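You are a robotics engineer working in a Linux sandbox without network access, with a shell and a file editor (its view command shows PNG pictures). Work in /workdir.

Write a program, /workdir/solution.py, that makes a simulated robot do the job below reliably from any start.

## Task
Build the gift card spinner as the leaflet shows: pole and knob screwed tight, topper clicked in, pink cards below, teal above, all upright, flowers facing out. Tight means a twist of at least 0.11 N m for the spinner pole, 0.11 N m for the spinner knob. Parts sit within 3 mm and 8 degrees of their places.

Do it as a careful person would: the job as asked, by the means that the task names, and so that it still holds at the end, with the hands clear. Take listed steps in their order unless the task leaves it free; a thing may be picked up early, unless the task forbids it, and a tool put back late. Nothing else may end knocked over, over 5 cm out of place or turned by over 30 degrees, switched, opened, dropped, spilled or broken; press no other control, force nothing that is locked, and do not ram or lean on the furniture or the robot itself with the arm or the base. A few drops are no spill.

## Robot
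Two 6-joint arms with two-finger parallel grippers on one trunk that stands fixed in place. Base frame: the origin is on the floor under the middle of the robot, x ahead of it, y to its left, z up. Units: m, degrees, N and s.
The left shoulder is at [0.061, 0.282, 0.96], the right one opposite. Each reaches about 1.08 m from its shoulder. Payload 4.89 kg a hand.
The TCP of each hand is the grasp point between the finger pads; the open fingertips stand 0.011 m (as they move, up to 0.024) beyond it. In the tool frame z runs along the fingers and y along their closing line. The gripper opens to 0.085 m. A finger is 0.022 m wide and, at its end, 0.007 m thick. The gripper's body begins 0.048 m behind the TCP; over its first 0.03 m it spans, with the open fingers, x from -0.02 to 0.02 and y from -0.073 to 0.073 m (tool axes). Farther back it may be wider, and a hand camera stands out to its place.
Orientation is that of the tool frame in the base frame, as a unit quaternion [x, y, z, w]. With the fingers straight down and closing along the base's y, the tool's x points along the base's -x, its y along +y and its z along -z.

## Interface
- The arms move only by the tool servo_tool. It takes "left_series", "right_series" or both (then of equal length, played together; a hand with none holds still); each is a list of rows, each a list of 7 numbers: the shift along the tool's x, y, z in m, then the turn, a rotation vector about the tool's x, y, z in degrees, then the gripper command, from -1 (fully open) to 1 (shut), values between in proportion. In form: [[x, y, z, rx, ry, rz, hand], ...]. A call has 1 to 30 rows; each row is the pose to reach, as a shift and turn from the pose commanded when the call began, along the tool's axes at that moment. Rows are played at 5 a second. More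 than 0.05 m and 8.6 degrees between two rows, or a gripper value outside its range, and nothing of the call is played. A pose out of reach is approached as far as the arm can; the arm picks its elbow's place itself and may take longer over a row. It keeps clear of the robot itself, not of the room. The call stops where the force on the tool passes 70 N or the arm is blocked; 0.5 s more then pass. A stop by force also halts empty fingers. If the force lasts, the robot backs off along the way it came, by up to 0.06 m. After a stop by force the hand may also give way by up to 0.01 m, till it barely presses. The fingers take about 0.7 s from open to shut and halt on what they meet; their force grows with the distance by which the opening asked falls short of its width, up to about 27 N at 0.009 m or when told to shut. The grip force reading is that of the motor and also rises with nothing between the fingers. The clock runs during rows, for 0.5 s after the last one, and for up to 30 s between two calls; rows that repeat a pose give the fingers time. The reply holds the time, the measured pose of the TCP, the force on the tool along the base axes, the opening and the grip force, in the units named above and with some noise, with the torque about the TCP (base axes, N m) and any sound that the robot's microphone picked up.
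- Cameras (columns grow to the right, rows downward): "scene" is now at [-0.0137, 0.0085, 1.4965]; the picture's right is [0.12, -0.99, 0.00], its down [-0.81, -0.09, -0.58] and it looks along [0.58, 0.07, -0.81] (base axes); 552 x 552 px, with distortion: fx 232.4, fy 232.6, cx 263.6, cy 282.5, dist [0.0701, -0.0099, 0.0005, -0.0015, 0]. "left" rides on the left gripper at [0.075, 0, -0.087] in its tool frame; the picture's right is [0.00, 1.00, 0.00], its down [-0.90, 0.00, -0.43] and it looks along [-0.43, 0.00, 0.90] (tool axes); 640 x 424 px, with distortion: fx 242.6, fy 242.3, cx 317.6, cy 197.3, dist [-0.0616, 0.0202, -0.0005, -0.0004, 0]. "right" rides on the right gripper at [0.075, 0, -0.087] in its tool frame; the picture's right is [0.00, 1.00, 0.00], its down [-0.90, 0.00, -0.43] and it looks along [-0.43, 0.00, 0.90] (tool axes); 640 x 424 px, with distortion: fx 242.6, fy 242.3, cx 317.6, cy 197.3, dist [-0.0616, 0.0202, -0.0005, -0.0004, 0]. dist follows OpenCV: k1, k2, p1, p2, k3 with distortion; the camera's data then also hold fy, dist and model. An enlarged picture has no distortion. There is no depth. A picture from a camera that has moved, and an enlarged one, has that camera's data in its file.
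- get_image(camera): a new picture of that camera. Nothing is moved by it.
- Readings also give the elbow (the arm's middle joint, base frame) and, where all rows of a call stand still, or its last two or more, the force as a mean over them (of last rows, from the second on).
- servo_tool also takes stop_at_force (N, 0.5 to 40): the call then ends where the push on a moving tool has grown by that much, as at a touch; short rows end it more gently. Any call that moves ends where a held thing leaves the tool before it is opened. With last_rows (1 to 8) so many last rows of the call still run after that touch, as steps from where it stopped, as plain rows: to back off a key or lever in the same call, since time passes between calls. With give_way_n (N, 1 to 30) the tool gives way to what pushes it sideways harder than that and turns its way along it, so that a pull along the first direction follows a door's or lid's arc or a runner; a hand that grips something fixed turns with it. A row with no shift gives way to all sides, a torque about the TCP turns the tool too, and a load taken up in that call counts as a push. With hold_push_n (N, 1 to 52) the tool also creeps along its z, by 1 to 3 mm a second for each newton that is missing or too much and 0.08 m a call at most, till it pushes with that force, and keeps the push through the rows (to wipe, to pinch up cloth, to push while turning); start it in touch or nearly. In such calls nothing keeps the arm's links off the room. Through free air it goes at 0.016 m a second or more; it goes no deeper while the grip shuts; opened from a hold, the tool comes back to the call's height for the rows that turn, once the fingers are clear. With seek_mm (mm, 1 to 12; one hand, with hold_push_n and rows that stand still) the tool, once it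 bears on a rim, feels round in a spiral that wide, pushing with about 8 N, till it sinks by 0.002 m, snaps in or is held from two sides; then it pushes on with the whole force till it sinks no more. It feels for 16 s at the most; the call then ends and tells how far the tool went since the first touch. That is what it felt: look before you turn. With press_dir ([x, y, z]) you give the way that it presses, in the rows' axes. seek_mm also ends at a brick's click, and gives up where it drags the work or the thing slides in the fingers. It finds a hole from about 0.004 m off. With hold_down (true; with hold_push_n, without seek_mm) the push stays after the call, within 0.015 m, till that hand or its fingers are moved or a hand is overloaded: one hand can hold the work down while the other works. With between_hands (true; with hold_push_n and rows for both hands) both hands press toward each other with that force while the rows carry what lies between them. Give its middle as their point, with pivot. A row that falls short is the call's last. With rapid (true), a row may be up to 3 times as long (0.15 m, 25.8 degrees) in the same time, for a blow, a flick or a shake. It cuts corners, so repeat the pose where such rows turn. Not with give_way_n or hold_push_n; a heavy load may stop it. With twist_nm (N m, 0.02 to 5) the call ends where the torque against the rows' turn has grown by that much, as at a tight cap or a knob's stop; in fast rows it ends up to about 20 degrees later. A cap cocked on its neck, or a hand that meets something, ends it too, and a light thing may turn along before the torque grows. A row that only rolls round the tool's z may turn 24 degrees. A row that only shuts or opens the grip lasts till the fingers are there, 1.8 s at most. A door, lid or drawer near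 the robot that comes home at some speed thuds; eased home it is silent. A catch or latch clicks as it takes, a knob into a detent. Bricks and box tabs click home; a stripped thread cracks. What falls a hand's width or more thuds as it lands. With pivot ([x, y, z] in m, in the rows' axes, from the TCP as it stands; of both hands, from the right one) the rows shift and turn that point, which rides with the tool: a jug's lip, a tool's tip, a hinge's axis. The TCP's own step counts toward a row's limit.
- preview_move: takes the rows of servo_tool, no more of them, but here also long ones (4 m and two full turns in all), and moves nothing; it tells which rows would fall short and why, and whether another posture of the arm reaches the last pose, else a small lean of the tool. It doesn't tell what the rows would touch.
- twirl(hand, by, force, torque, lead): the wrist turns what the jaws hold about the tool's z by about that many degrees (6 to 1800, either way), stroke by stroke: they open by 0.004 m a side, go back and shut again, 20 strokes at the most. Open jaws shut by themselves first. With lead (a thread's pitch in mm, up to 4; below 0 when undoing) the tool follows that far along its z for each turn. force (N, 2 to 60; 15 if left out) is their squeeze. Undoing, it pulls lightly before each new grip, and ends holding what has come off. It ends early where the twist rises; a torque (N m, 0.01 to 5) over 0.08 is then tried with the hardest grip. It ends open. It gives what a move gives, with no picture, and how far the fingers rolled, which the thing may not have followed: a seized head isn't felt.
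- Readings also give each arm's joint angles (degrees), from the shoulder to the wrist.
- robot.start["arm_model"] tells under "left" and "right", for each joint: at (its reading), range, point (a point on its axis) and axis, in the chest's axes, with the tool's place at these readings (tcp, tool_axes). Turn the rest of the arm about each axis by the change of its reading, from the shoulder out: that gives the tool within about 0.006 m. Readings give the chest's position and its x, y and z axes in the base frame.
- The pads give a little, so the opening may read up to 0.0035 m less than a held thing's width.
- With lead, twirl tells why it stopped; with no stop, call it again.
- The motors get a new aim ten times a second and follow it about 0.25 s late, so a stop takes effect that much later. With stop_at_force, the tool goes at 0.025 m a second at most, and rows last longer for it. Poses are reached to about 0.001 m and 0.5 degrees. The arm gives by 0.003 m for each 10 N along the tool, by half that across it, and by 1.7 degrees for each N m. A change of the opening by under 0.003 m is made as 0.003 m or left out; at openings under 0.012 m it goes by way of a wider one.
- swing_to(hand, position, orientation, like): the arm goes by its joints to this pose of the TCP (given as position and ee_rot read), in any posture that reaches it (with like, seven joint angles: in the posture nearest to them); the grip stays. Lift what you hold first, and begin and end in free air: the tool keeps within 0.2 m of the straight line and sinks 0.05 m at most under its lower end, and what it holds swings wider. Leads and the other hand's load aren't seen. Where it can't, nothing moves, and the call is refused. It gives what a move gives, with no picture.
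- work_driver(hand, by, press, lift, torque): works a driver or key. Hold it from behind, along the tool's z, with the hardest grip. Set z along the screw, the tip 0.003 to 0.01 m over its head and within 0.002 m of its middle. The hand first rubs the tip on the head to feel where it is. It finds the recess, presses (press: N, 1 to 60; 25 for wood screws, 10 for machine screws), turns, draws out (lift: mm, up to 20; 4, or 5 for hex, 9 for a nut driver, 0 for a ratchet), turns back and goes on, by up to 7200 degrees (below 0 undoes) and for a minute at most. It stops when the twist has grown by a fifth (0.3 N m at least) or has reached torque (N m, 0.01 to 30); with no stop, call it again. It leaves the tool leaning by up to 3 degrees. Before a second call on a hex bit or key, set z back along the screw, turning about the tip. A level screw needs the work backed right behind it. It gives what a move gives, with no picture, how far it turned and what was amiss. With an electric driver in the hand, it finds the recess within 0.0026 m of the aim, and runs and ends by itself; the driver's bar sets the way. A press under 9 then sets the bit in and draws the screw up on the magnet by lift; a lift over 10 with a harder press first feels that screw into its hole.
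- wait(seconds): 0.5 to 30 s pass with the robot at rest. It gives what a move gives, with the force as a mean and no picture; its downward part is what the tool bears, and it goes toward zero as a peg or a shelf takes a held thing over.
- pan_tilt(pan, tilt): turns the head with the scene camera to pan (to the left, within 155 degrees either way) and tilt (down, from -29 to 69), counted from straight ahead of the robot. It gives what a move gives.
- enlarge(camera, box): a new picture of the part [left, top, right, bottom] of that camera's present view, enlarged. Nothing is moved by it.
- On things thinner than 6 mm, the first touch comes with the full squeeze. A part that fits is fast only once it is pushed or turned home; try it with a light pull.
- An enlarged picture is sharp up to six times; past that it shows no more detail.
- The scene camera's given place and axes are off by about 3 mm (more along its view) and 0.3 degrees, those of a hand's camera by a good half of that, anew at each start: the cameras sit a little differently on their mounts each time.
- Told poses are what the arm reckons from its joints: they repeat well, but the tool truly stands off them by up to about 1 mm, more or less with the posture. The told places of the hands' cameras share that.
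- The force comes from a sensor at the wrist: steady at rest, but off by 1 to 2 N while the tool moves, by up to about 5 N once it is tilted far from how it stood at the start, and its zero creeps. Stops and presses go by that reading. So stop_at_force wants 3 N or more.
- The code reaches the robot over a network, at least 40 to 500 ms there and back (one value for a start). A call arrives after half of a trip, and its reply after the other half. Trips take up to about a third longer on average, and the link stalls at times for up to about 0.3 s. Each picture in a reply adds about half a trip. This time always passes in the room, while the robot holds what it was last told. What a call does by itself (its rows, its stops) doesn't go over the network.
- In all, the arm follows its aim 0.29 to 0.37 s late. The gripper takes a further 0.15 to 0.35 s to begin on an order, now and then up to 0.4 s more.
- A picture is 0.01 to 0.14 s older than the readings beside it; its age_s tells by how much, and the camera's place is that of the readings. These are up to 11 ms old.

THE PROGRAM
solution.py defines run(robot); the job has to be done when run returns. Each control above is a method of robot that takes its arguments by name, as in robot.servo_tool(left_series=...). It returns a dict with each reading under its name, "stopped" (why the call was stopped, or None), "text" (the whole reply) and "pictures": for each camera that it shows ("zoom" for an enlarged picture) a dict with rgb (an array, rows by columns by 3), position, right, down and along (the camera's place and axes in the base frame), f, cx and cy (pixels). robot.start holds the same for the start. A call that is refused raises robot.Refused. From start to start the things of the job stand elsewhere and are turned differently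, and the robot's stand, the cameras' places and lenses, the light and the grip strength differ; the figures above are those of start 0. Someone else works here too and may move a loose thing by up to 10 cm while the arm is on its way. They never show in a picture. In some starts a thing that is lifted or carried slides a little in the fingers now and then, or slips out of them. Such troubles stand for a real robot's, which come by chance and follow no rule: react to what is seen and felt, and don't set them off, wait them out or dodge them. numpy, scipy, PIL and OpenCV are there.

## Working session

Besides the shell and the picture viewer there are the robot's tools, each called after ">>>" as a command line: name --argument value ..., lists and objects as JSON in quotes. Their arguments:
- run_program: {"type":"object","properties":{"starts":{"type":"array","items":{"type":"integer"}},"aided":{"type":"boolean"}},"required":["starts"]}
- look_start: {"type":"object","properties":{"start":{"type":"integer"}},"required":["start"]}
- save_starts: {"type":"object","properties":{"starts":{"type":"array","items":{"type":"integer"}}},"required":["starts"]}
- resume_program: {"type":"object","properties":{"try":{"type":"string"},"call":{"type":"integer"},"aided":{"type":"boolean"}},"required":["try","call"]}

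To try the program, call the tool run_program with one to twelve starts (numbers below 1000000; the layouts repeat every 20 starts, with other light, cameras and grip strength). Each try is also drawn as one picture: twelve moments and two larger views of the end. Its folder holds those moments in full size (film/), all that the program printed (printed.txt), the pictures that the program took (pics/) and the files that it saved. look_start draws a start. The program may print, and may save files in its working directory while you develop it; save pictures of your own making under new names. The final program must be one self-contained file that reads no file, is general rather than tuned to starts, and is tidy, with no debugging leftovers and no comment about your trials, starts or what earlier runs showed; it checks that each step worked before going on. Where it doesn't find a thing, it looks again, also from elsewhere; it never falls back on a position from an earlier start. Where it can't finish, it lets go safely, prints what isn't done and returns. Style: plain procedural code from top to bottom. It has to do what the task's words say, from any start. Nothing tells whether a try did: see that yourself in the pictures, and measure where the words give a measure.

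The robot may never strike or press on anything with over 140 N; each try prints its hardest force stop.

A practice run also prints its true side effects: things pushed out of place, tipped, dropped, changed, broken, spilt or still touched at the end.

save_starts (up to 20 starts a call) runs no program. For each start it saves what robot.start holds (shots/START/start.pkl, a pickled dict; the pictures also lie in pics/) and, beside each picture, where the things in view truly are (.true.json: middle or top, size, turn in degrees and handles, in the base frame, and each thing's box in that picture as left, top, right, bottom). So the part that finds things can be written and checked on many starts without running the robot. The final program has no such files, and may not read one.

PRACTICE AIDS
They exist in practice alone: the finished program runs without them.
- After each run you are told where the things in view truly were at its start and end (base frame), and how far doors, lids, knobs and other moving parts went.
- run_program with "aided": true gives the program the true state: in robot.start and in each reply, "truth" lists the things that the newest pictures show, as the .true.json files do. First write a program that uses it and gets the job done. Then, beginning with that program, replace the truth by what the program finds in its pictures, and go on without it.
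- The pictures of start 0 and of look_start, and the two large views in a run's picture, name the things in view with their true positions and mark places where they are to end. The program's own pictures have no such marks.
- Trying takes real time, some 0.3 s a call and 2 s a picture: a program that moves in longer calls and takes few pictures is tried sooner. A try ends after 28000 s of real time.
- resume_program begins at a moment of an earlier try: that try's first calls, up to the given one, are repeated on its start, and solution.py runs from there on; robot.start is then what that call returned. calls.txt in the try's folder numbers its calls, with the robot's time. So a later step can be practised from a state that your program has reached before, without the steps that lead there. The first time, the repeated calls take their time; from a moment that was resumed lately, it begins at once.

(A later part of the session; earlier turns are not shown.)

```bash
cd /workdir; cut -c1-260 runs/012_start7/log.txt | grep -v "search foot" | head -130
```

```text
[16 29s]   mount [-0.9   2.09  2.42] [0.02 0.03 0.02] rest 0.20
[31 58s]   mount [-0.12  0.06 -3.21] [-0.05 -0.14 -0.07] rest 0.13
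[57 112s]   search carousel [35, 37, 39, 42, 44, 48, 50, 52, 55, 57] [([0.618, -0.204, 0.757], 0.52, '2'), ([0.854, 0.155, 0.757], 0.51, '2'), ([0.515, -0.216, 0.757], 0.2, '104')]
[57 112s]   search pink [35, 37, 39, 42, 44, 48, 50, 52, 55, 57] [([0.674, -0.393, 0.786], 0.7, '2'), ([0.576, 0.308, 0.786], 0.59, '0'), ([0.661, 0.345, 0.786], 0.57, '0'), ([0.629, -0.382, 0.786], 0.56, '1'), ([0.644, -0.411, 0.786], 0.25, '34')]
[57 112s]   search teal [35, 37, 39, 42, 44, 48, 50, 52, 55, 57] [([0.584, -0.371, 0.786], 0.64, '2'), ([0.704, 0.363, 0.786], 0.6, '1'), ([0.719, -0.403, 0.786], 0.57, '2'), ([0.618, 0.326, 0.786], 0.52, '1'), ([0.692, -0.422, 0.786], 0.18, '32')]
[57 112s]   search topper [35, 37, 39, 42, 44, 48, 50, 52, 55, 57] [([0.806, -0.347, 0.746], 0.71, '2'), ([0.821, -0.335, 0.746], 0.64, '20')]
[57 112s]   search ring [35, 37, 39, 42, 44, 48, 50, 52, 55, 57] [([0.957, 0.169, 0.746], 0.63, '1'), ([0.799, -0.328, 0.755], 0.42, '521')]
[57 112s]   search pole [35, 37, 39, 42, 44, 48, 50, 52, 55, 57] [([0.72, -0.233, 0.804], 0.42, '1'), ([0.762, 0.734, 0.752], 0.32, '969')]
[57 112s]   search block [35, 37, 39, 42, 44, 48, 50, 52, 55, 57] [([0.831, -0.256, 0.751], 0.58, '2'), ([0.559, 0.008, 0.751], 0.26, '378')]
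[57 112s]   search knob [35, 37, 39, 42, 44, 48, 50, 52, 55, 57] [([0.553, 0.004, 0.754], 0.74, '1'), ([0.972, 0.544, 0.758], 0.11, '684')]
[57 112s] CARRY ring loose left (0.9547 0.1686 0.7668 y0.0 p10.0) -> table (0.7000 0.2130 0.7668 y0.0 p10.0) cost 7.2
[62 140s]   fit loose ring v62 (0.9582 0.1682 0.7400 x0.0 t0.0/0) d [1.5 -0.4 0.0] 0.0deg mark 0.61 true[-0.2 -0.2 0.0] t0
[64 144s]   play {'stop_at_force': 5} off [-0.1 -0.2 0.0] F [-0.4, -0.7, 0.3] M [0.11, -0.02, 0.04]
[65 144s]   fit loose ring v65 (0.9578 0.1685 0.7400 x0.0 t0.0/0) d [-0.4 0.2 0.0] 0.0deg mark 0.51 true[0.2 -0.5 0.0] t0
[66 146s]   grip 0.0279 23.2 F [-0.6, -0.5, 0.6]
[69 152s]   fit held ring v69 (0.7030 0.2134 0.7704 x-0.1 t0.2/139) d [-0.6 0.0 0.6] 0.4deg mark 0.48 true[-1.0 -0.4 0.6] t0
[71 157s]    reply servo_tool ["stopped in row 13 (left hand): the force on the tool changed by as much as was asked; the commanded pose now lies on the row's line, as far along as the tool got"] 
[71 157s]   play {'stop_at_force': 4} off [0.1 -0.1 3.5] F [-1.0, -0.4, 0.7] M [0.04, -0.15, 0.02]
[73 160s] CARRY ring loose left (0.7020 0.2130 0.7670 y0.0 p0.0) -> SPINNER (0.6860 -0.0219 0.7830 y-30.0 p0.0) cost 4.4
[76 164s]   fit loose ring v76 (0.7023 0.2127 0.7400 x0.0 t0.0/0) d [0.3 -0.3 0.0] 0.0deg mark 0.63 true[-0.3 0.3 0.0] t0
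[78 168s]   play {'stop_at_force': 5} off [-0.4 0.6 0.3] F [0.6, 0.1, 0.3] M [-0.04, 0.09, 0.02]
[79 168s]   fit loose ring v79 (0.7024 0.2128 0.7400 x0.0 t0.0/0) d [0.1 0.1 0.0] 0.0deg mark 0.55 true[-0.4 0.2 0.0] t0
[80 170s]   grip 0.0279 22.7 F [0.5, 0.2, 0.5]
[83 176s]   fit held ring v83 (0.6844 -0.0223 0.8283 x-30.2 t1.9/-32) d [1.0 0.0 -1.3] 2.0deg mark 0.49 true[0.4 0.4 -1.2] t0
[84 176s]   fit built foot v84 (0.6857 -0.0214 0.7400 x0.0 t0.0/0) d [-0.3 0.4 0.0] 0.0deg mark 0.70 true[-0.7 0.4 -3.0] t0
[84 176s]   fit built foot v84 (0.6857 -0.0214 0.7400 x0.0 t0.0/0) d [0.0 0.0 0.0] 0.0deg mark 0.70 true[-0.7 0.4 -3.0] t0
[87 185s]    reply servo_tool ["stopped in row 6 (left hand): the force on the tool changed by as much as was asked; the commanded pose now lies on the row's line, as far along as the tool got"] 
[87 185s]   play {'stop_at_force': 4} off [0.1 -0.2 3.6] F [-0.1, -0.3, 1.3] M [0.06, 0.02, 0.01]
[90 188s]   fit built foot v90 (0.6859 -0.0213 0.7400 x0.0 t0.0/0) d [0.2 0.1 0.0] 0.0deg mark 0.67 true[-0.9 0.3 -3.0] t0
[90 188s]   fit built foot v90 (0.6859 -0.0213 0.7400 x0.0 t0.0/0) d [0.0 -0.0 0.0] 0.0deg mark 0.67 true[-0.9 0.3 -3.0] t0
[91 188s]   fit loose ring v91 (0.6859 -0.0213 0.7566 x-30.0 t0.0/0) d [0.0 0.0 0.6] 0.0deg mark 0.58 true[-0.9 0.3 -0.6] t0
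[91 188s] CARRY carousel loose right (0.6176 -0.2045 0.7789 y8.1 p0.0) -> SPINNER (0.6859 -0.0213 0.8069 y30.0 p0.0) cost 2.1
[97 207s]   fit loose carousel v97 (0.6194 -0.2033 0.7400 x8.3 t0.0/0) d [1.7 1.2 0.0] 0.2deg mark 0.44 true[-1.4 1.3 0.0] t0
[99 212s]   play {'stop_at_force': 5} off [-0.4 -0.3 0.3] F [-0.4, 0.3, 0.1] M [-0.04, -0.05, 0.0]
[100 212s]   fit loose carousel v100 (0.6195 -0.2031 0.7400 x8.3 t0.0/0) d [0.1 0.2 0.0] 0.0deg mark 0.46 true[-1.5 1.1 0.0] t0
[101 214s]   grip 0.0240 25.8 F [0.1, 0.1, 0.3]
[104 220s]   fit held carousel v104 (0.6878 -0.0203 0.8234 x29.8 t2.4/-143) d [-1.7 -0.0 3.6] 2.5deg mark 0.36 true[-2.3 -1.2 3.6] t0
[105 220s]   fit built foot+1 v105 (0.6867 -0.0219 0.7400 x0.0 t0.0/0) d [0.8 -0.6 0.0] 0.0deg mark 0.67 true[-1.7 0.9 -3.0] t0
[105 220s]   fit built foot+1 v105 (0.6867 -0.0219 0.7400 x0.0 t0.0/0) d [-0.0 -0.0 0.0] 0.0deg mark 0.67 true[-1.7 0.9 -3.0] t0
[107 225s]    reply servo_tool ["stopped in row 13 (right hand): the force on the tool changed by as much as was asked; the commanded pose now lies on the row's line, as far along as the tool got"] 
[107 225s]   play {'stop_at_force': 4} off [0.8 0.7 32.4] F [0.3, 1.2, -0.4] M [0.01, -0.02, 0.0]
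[108 229s]    reply servo_tool ['the right tool went since the first touch: [-0.0006, 0.0007, -0.0333]', 'stopped in row 3 (right hand): it sank and bears again, or is held from two sides; the commanded pose is now the measured one'] 
[108 229s]   play {'hold_push_n': 8, 'seek_mm': 3} off [-0.7 0.6 -33.7] F [-0.1, 0.1, 0.1] M [-0.01, 0.02, 0.02]
[109 230s]   play {'stop_at_force': 4} off [0.2 0.2 -0.4] F [0.9, 0.2, -1.3] M [-0.01, -0.07, -0.01]
[112 233s]   fit built foot+1 v112 (0.6868 -0.0222 0.7400 x0.0 t0.0/0) d [0.1 -0.3 0.0] 0.0deg mark 0.59 true[-1.8 1.2 -3.0] t0
[112 233s]   fit built foot+1 v112 (0.6868 -0.0222 0.7400 x0.0 t0.0/0) d [0.0 0.0 0.0] 0.0deg mark 0.60 true[-1.8 1.2 -3.0] t0
[113 233s]   fit loose carousel v113 (0.6868 -0.0222 0.7665 x30.0 t0.0/0) d [0.0 0.0 -1.5] 0.0deg mark 0.58 true[-1.8 1.2 1.5] t0
[113 233s] CARRY pole loose right (0.7201 -0.2327 0.8259 y0.0 p0.0) -> SPINNER (0.6868 -0.0222 0.8889 y30.0 p0.0) cost 1.4
[116 240s]   fit loose pole v116 (0.7201 -0.2324 0.7400 x0.0 t0.0/0) d [0.1 0.3 0.0] 0.0deg mark 0.44 true[-1.1 0.4 -0.5] t0
[119 248s]   play {'stop_at_force': 5} off [-0.6 -0.4 -0.2] F [0.0, 0.4, -0.4] M [-0.05, -0.03, 0.02]
[120 248s]   fit loose pole v120 (0.7200 -0.2326 0.7400 x0.0 t0.0/0) d [-0.2 -0.2 0.0] 0.0deg mark 0.43 true[-1.0 0.6 -0.5] t0
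[121 250s]   grip 0.0249 25.8 F [0.2, 0.7, -0.3]
[124 256s]   fit held pole v124 (0.6867 -0.0216 0.8211 x30.0 t6.2/33) d [-0.7 0.0 5.6] 6.0deg mark 0.39 true[-7.5 -4.1 5.8] t1
[125 256s]   fit built foot+2 v125 (0.6863 -0.0222 0.7400 x0.0 t0.0/0) d [-0.6 0.0 0.0] 0.0deg mark 0.48 true[-1.3 1.2 -3.0] t0
[125 256s]   fit built carousel v125 (0.6863 -0.0222 0.7680 x30.3 t0.0/0) d [0.0 0.0 0.0] 0.3deg mark 0.52 true[-1.3 1.2 0.0] t0
[125 256s]   fit built foot+2 v125 (0.6862 -0.0222 0.7400 x0.0 t0.0/0) d [-0.0 0.0 0.0] 0.0deg mark 0.49 true[-1.2 1.2 -3.0] t0
[127 259s]   fit held pole v127 (0.6863 -0.0225 0.8285 x30.0 t1.9/-142) d [-0.4 -0.0 -1.5] 1.7deg mark 0.38 true[-6.7 -3.2 4.0] t6
[128 259s]   fit built foot+2 v128 (0.6866 -0.0224 0.7400 x0.0 t0.0/0) d [0.3 -0.2 0.0] 0.0deg mark 0.49 true[-1.6 1.4 -3.0] t0
[128 259s]   fit built carousel v128 (0.6866 -0.0224 0.7680 x30.3 t0.0/0) d [0.0 0.0 0.0] 0.1deg mark 0.52 true[-1.6 1.4 0.0] t0
[128 259s]   fit built foot+2 v128 (0.6866 -0.0224 0.7400 x0.0 t0.0/0) d [-0.0 0.0 0.0] 0.0deg mark 0.50 true[-1.6 1.4 -3.0] t0
[130 264s]    reply servo_tool ["stopped in row 9 (right hand): the force on the tool changed by as much as was asked; the commanded pose now lies on the row's line, as far along as the tool got"] 
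[130 264s]   play {'stop_at_force': 4} off [0.4 0.4 2.3] F [-0.4, 0.7, -0.5] M [-0.14, -0.01, -0.03]
[131 331s]    reply twirl ['fingers rolled: 1060.0', 'strokes: 7'] 
[132 390s]    reply twirl ['fingers rolled: 546.0', 'strokes: 6', 'stopped: the twist at the wrist rose to the torque asked for'] 
[135 395s]   fit built foot+2 v135 (0.6877 -0.0224 0.7400 x0.0 t0.0/0) d [1.1 -0.0 0.0] 0.0deg mark 0.43 true[-1.7 1.4 -3.0] t0
[135 395s]   fit built carousel v135 (0.6877 -0.0224 0.7680 x28.8 t0.0/0) d [0.0 0.0 0.0] 1.5deg mark 0.49 true[-1.7 0.4 0.0] t0
[135 395s]   fit built foot+2 v135 (0.6877 -0.0225 0.7400 x0.0 t0.0/0) d [-0.0 -0.1 0.0] 0.0deg mark 0.46 true[-1.7 1.5 -3.0] t0
[136 395s]   fit loose pole v136 (0.6877 -0.0225 0.8029 x30.0 t0.0/0) d [0.0 0.0 -0.1] 0.0deg mark 0.64 true[-1.7 1.5 -0.4] t0
[136 395s] CARRY pink loose left (0.5750 0.3076 0.8214 y23.4 p10.0) -> SPINNER (0.7341 0.0031 0.8454 y-151.2 p10.0) cost 2.7
[141 408s]   fit loose pink v141 (0.5769 0.3084 0.7480 x-156.5 t0.0/0) d [0.7 0.2 0.0] 0.1deg mark 0.79 true[-0.9 -0.4 0.0] t0
[141 408s]   way round False [1.    0.447 0.047]
[143 414s]   play {'stop_at_force': 5} off [-0.3 0.2 0.3] F [-0.9, -0.6, 0.3] M [0.1, -0.09, 0.03]
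[144 414s]   fit loose pink v144 (0.5771 0.3084 0.7480 x-157.4 t0.0/0) d [0.2 0.1 0.0] 0.9deg mark 0.77 true[-1.1 -0.4 0.0] t0
[145 415s]   grip 0.0561 25.5 F [-1.1, -0.3, 1.1]
[149 427s]   fit held pink v149 (0.7314 0.0014 0.8058 x28.5 t0.3/75) d [0.3 -0.0 0.5] 0.1deg mark 0.78 true[0.5 0.4 1.2] t0
[150 427s]   fit built foot+3 v150 (0.6863 -0.0215 0.7400 x0.0 t0.0/0) d [-1.4 0.9 0.0] 0.0deg mark 0.54 true[-0.3 0.5 -3.0] t0
[150 427s]   fit built carousel v150 (0.6863 -0.0215 0.7680 x29.3 t0.0/0) d [0.0 0.0 0.0] 0.5deg mark 0.58 true[-0.3 -0.5 0.0] t0
[150 427s]   fit built foot+3 v150 (0.6863 -0.0216 0.7400 x0.0 t0.0/0) d [0.0 -0.0 0.0] 0.0deg mark 0.56 true[-0.3 0.6 -3.0] t0
[152 433s]   play {'stop_at_force': 4} off [0.1 -0.3 1.0] F [1.1, -0.4, 0.9] M [0.05, 0.14, -0.01]
[155 436s]   fit built foot+3 v155 (0.6865 -0.0216 0.7400 x0.0 t0.0/0) d [0.2 -0.0 0.0] 0.0deg mark 0.54 true[-0.5 0.6 -3.0] t0
[155 436s]   fit built carousel v155 (0.6865 -0.0216 0.7680 x28.9 t0.0/0) d [0.0 0.0 0.0] 0.4deg mark 0.50 true[-0.5 -0.4 0.0] t0
[155 436s]   fit built foot+3 v155 (0.6865 -0.0216 0.7400 x0.0 t0.0/0) d [0.0 0.0 0.0] 0.0deg mark 0.56 true[-0.5 0.6 -3.0] t0
[156 436s]   fit loose pink v156 (0.7361 0.0058 0.7699 x28.9 t4.4/-151) d [4.4 2.4 -2.1] 4.4deg mark 0.55 true[-1.6 -0.4 2.3] t0
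[156 436s] TROUBLE <run_path>.Trouble: the pink is not home: it stands -2 mm over its seat
[159 442s] CARRY pink loose left (0.7328 0.0039 0.8431 y-151.1 p10.0) -> SPINNER (0.7334 0.0043 0.8453 y-151.1 p14.4) cost 3.5
[162 446s]   fit loose pink v162 (0.7359 0.0062 0.7699 x29.4 t4.4/-151) d [-0.3 0.4 0.0] 0.5deg mark 0.58 true[-1.3 -0.7 2.3] t0
[162 446s]   way round False [1.    0.501 0.044]
[164 451s]   play {'stop_at_force': 5} off [-0.3 0.9 -0.4] F [0.3, -0.4, 1.4] M [0.07, 0.0, 0.0]
[165 451s]   fit loose pink v165 (0.7352 0.0059 0.7699 x29.4 t4.4/-151) d [-0.7 -0.3 0.0] 0.1deg mark 0.57 true[-0.6 -0.4 2.3] t0
[166 453s]   play {'stop_at_force': 5} off [-0.2 0.0 -0.1] F [0.4, 0.0, 1.1] M [0.0, 0.04, 0.01]
[167 454s]   grip 0.0561 26.3 F [0.6, -0.3, 1.4]
[170 459s]   fit held pink v170 (0.7277 0.0006 0.8057 x28.7 t3.6/32) d [-4.6 -0.0 0.9] 3.6deg mark 0.64 true[2.3 1.1 2.3] t4
[171 459s]   fit built foot+3 v171 (0.6863 -0.0216 0.7400 x0.0 t0.0/0) d [-0.2 -0.0 0.0] 0.0deg mark 0.53 true[-0.3 0.6 -3.0] t0
[171 459s]   fit built carousel v171 (0.6863 -0.0216 0.7680 x30.2 t0.0/0) d [0.0 0.0 0.0] 1.3deg mark 0.52 true[-0.3 -0.4 0.0] t0
[171 459s]   fit built foot+3 v171 (0.6863 -0.0216 0.7400 x0.0 t0.0/0) d [0.0 -0.0 0.0] 0.0deg mark 0.55 true[-0.3 0.6 -3.0] t0
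[173 465s]   play {'stop_at_force': 4} off [-0.1 0.0 -0.1] F [0.2, -0.3, 1.2] M [-0.02, 0.06, 0.01]
[176 468s]   fit built foot+3 v176 (0.6866 -0.0218 0.7400 x0.0 t0.0/0) d [0.3 -0.1 0.0] 0.0deg mark 0.49 true[-0.6 0.8 -3.0] t0
[176 468s]   fit built carousel v176 (0.6866 -0.0218 0.7680 x30.3 t0.0/0) d [-0.0 0.0 0.0] 0.2deg mark 0.43 true[0.4 0.8 0.0] t0
[176 468s]   fit built foot+3 v176 (0.6866 -0.0218 0.7400 x0.0 t0.0/0) d [0.0 -0.0 0.0] 0.0deg mark 0.53 true[-0.6 0.8 -3.0] t0
[177 468s]   fit loose pink v177 (0.7361 0.0072 0.7698 x30.3 t4.5/-150) d [4.9 2.9 -2.2] 4.5deg mark 0.55 true[-1.5 0.3 2.3] t0
[177 468s] TROUBLE <run_path>.Trouble: the pink is not home: it stands -2 mm over its seat
[180 474s] CARRY pink loose left (0.7327 0.0052 0.8430 y-149.7 p10.0) -> SPINNER (0.7328 0.0053 0.8453 y-149.7 p14.5) cost 3.4
[183 478s]   fit loose pink v183 (0.7360 0.0078 0.7698 x30.5 t4.5/-149) d [-0.1 0.6 0.0] 0.2deg mark 0.57 true[-1.4 -0.3 2.3] t0
[183 478s]   way round False [1.    0.503 0.044]
[185 484s]   play {'stop_at_force': 5} off [0.1 -0.4 0.5] F [0.9, 0.2, 1.1] M [-0.02, 0.1, 0.02]
[186 484s]   fit loose pink v186 (0.7349 0.0071 0.7698 x30.5 t4.5/-149) d [-1.1 -0.7 0.0] 0.0deg mark 0.56 true[-0.3 0.4 2.3] t0
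[187 485s]   play {'stop_at_force': 5} off [0.1 0.6 -0.3] F [0.4, -0.3, 1.2] M [0.05, 0.03, 0.0]
[188 487s]   grip 0.0561 25.8 F [0.3, -0.2, 1.0]
[191 492s]   fit held pink v191 (0.7280 0.0025 0.8074 x30.3 t4.9/32) d [-3.7 0.0 -0.8] 4.6deg mark 0.76 true[0.2 -0.2 0.7] t5
[192 492s]   fit built foot+3 v192 (0.6868 -0.0213 0.7400 x0.0 t0.0/0) d [0.2 0.4 0.0] 0.0deg mark 0.52 true[-0.8 0.3 -3.0] t0
[192 492s]   fit built carousel v192 (0.6868 -0.0213 0.7680 x30.7 t0.0/0) d [0.0 0.0 0.0] 0.4deg mark 0.52 true[0.2 0.3 0.0] t0
[192 492s]   fit built foot+3 v192 (0.6868 -0.0213 0.7400 x0.0 t0.0/0) d [0.0 -0.0 0.0] 0.0deg mark 0.54 true[-0.8 0.3 -3.0] t0
[194 497s]   play {'stop_at_force': 4} off [0.2 -0.1 0.5] F [-0.3, -1.2, 2.9] M [0.14, -0.01, 0.0]
[197 501s]   fit built foot+3 v197 (0.6865 -0.0218 0.7400 x0.0 t0.0/0) d [-0.3 -0.5 0.0] 0.0deg mark 0.55 true[-0.5 0.8 -3.0] t0
[197 501s]   fit built carousel v197 (0.6865 -0.0218 0.7680 x30.2 t0.0/0) d [0.0 0.0 0.0] 0.5deg mark 0.52 true[-0.5 -0.2 0.0] t0
[197 501s]   fit built foot+3 v197 (0.6866 -0.0219 0.7400 x0.0 t0.0/0) d [0.0 -0.0 0.0] 0.0deg mark 0.57 true[-0.6 0.9 -3.0] t0
[198 501s]   fit loose pink v198 (0.7320 0.0046 0.7710 x30.2 t0.5/-150) d [0.8 0.5 -1.0] 0.5deg mark 0.78 true[-0.7 0.6 1.0] t0
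[198 501s] CARRY pink loose left (0.6597 0.3444 0.8214 y23.5 p10.0) -> SPINNER (0.6599 0.0239 0.8454 y-59.8 p10.0) cost 3.2
[202 512s]   fit loose pink v202 (0.6617 0.3450 0.7480 x-156.5 t0.0/0) d [0.8 0.1 0.0] 0.0deg mark 0.78 true[-0.7 -0.0 0.0] t0
[202 512s]   way round False [1.    0.443 0.047]
[204 517s]   play {'stop_at_force': 5} off [-0.1 0.2 -0.5] F [-1.1, -0.6, 2.0] M [0.1, -0.09, 0.04]
[205 517s]   fit loose pink v205 (0.6612 0.3448 0.7480 x-156.5 t0.0/0) d [-0.5 -0.2 0.0] 0.0deg mark 0.73 true[-0.2 0.2 0.0] t0
[206 519s]   grip 0.0561 25.9 F [-1.1, -0.4, 2.3]
[210 528s]   fit held pink v210 (0.6597 0.0210 0.8026 x120.1 t1.0/-56) d [-1.2 -0.0 2.9] 1.1deg mark 0.64 true[-1.0 2.6 2.4] t0
[211 528s]   fit built foot+4 v211 (0.6871 -0.0218 0.7400 x0.0 t0.0/0) d [0.5 0.0 0.0] 0.0deg mark 0.46 true[-1.1 0.8 -3.0] t0
[211 528s]   fit built carousel+1 v211 (0.6871 -0.0218 0.7680 x31.5 t0.0/0) d [0.0 0.0 0.0] 1.3deg mark 0.43 true[-1.1 -0.2 0.0] t0
[211 528s]   fit built foot+4 v211 (0.6873 -0.0217 0.7400 x0.0 t0.0/0) d [0.2 0.2 0.0] 0.0deg mark 0.49 true[-1.3 0.7 -3.0] t0
[213 530s]   fit held pink v213 (0.6600 0.0236 0.8071 x121.6 t0.6/146) d [0.4 -0.0 -1.2] 0.7deg mark 0.74 true[-1.7 1.2 1.9] t1
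[214 530s]   fit built foot+4 v214 (0.6873 -0.0215 0.7400 x0.0 t0.0/0) d [0.0 0.1 0.0] 0.0deg mark 0.47 true[-1.3 0.5 -3.0] t0
[214 530s]   fit built carousel+1 v214 (0.6873 -0.0215 0.7680 x31.8 t0.0/0) d [0.0 0.0 0.0] 0.2deg mark 0.44 true[-1.3 -0.5 0.0] t0
```

```bash
cd /workdir && cat build.sh && wc -l src/*.py dev/*.py && ls
```

```text
#!/bin/sh
# build.sh            -> final solution.py
# build.sh dev [file] -> with logging (and another run())
cd /workdir
if [ "$1" = dev ]; then cat src/*.py dev/log.py $2 > solution.py; else cat src/*.py > solution.py; fi
python -m py_compile solution.py && wc -l solution.py
    71 src/a_head.py
   129 src/b_models.py
    35 src/c_aview.py
   151 src/c_fit.py
   150 src/d_search.py
    70 src/d_track.py
   102 src/e_reach.py
   107 src/f_move.py
   103 src/g_survey.py
   166 src/h_plan.py
   170 src/i_handle.py
    85 src/j_job.py
    26 dev/colours.py
    13 dev/d1.py
    14 dev/fake.py
    28 dev/layouts.py
    51 dev/lib.py
    97 dev/log.py
     9 dev/mont.py
    10 dev/recal.py
    12 dev/show.py
    56 dev/sim.py
    14 dev/t1.py
    26 dev/t2.py
    15 dev/t3.py
    26 dev/t4.py
    21 dev/t5.py
    24 dev/t6.py
     9 dev/t7.py
     7 dev/t8.py
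    21 dev/t9.py
    33 dev/tune.py
    27 dev/x2.py
    79 dev/xlib.py
    42 dev/xlib2.py
  1999 total
__pycache__
all.png
build.sh
dev
m.png
m2.png
o1.txt
o2.txt
pics
runs
shots
solution.py
src
src_ctx2
start0
tool_layout.py
x1.py
```

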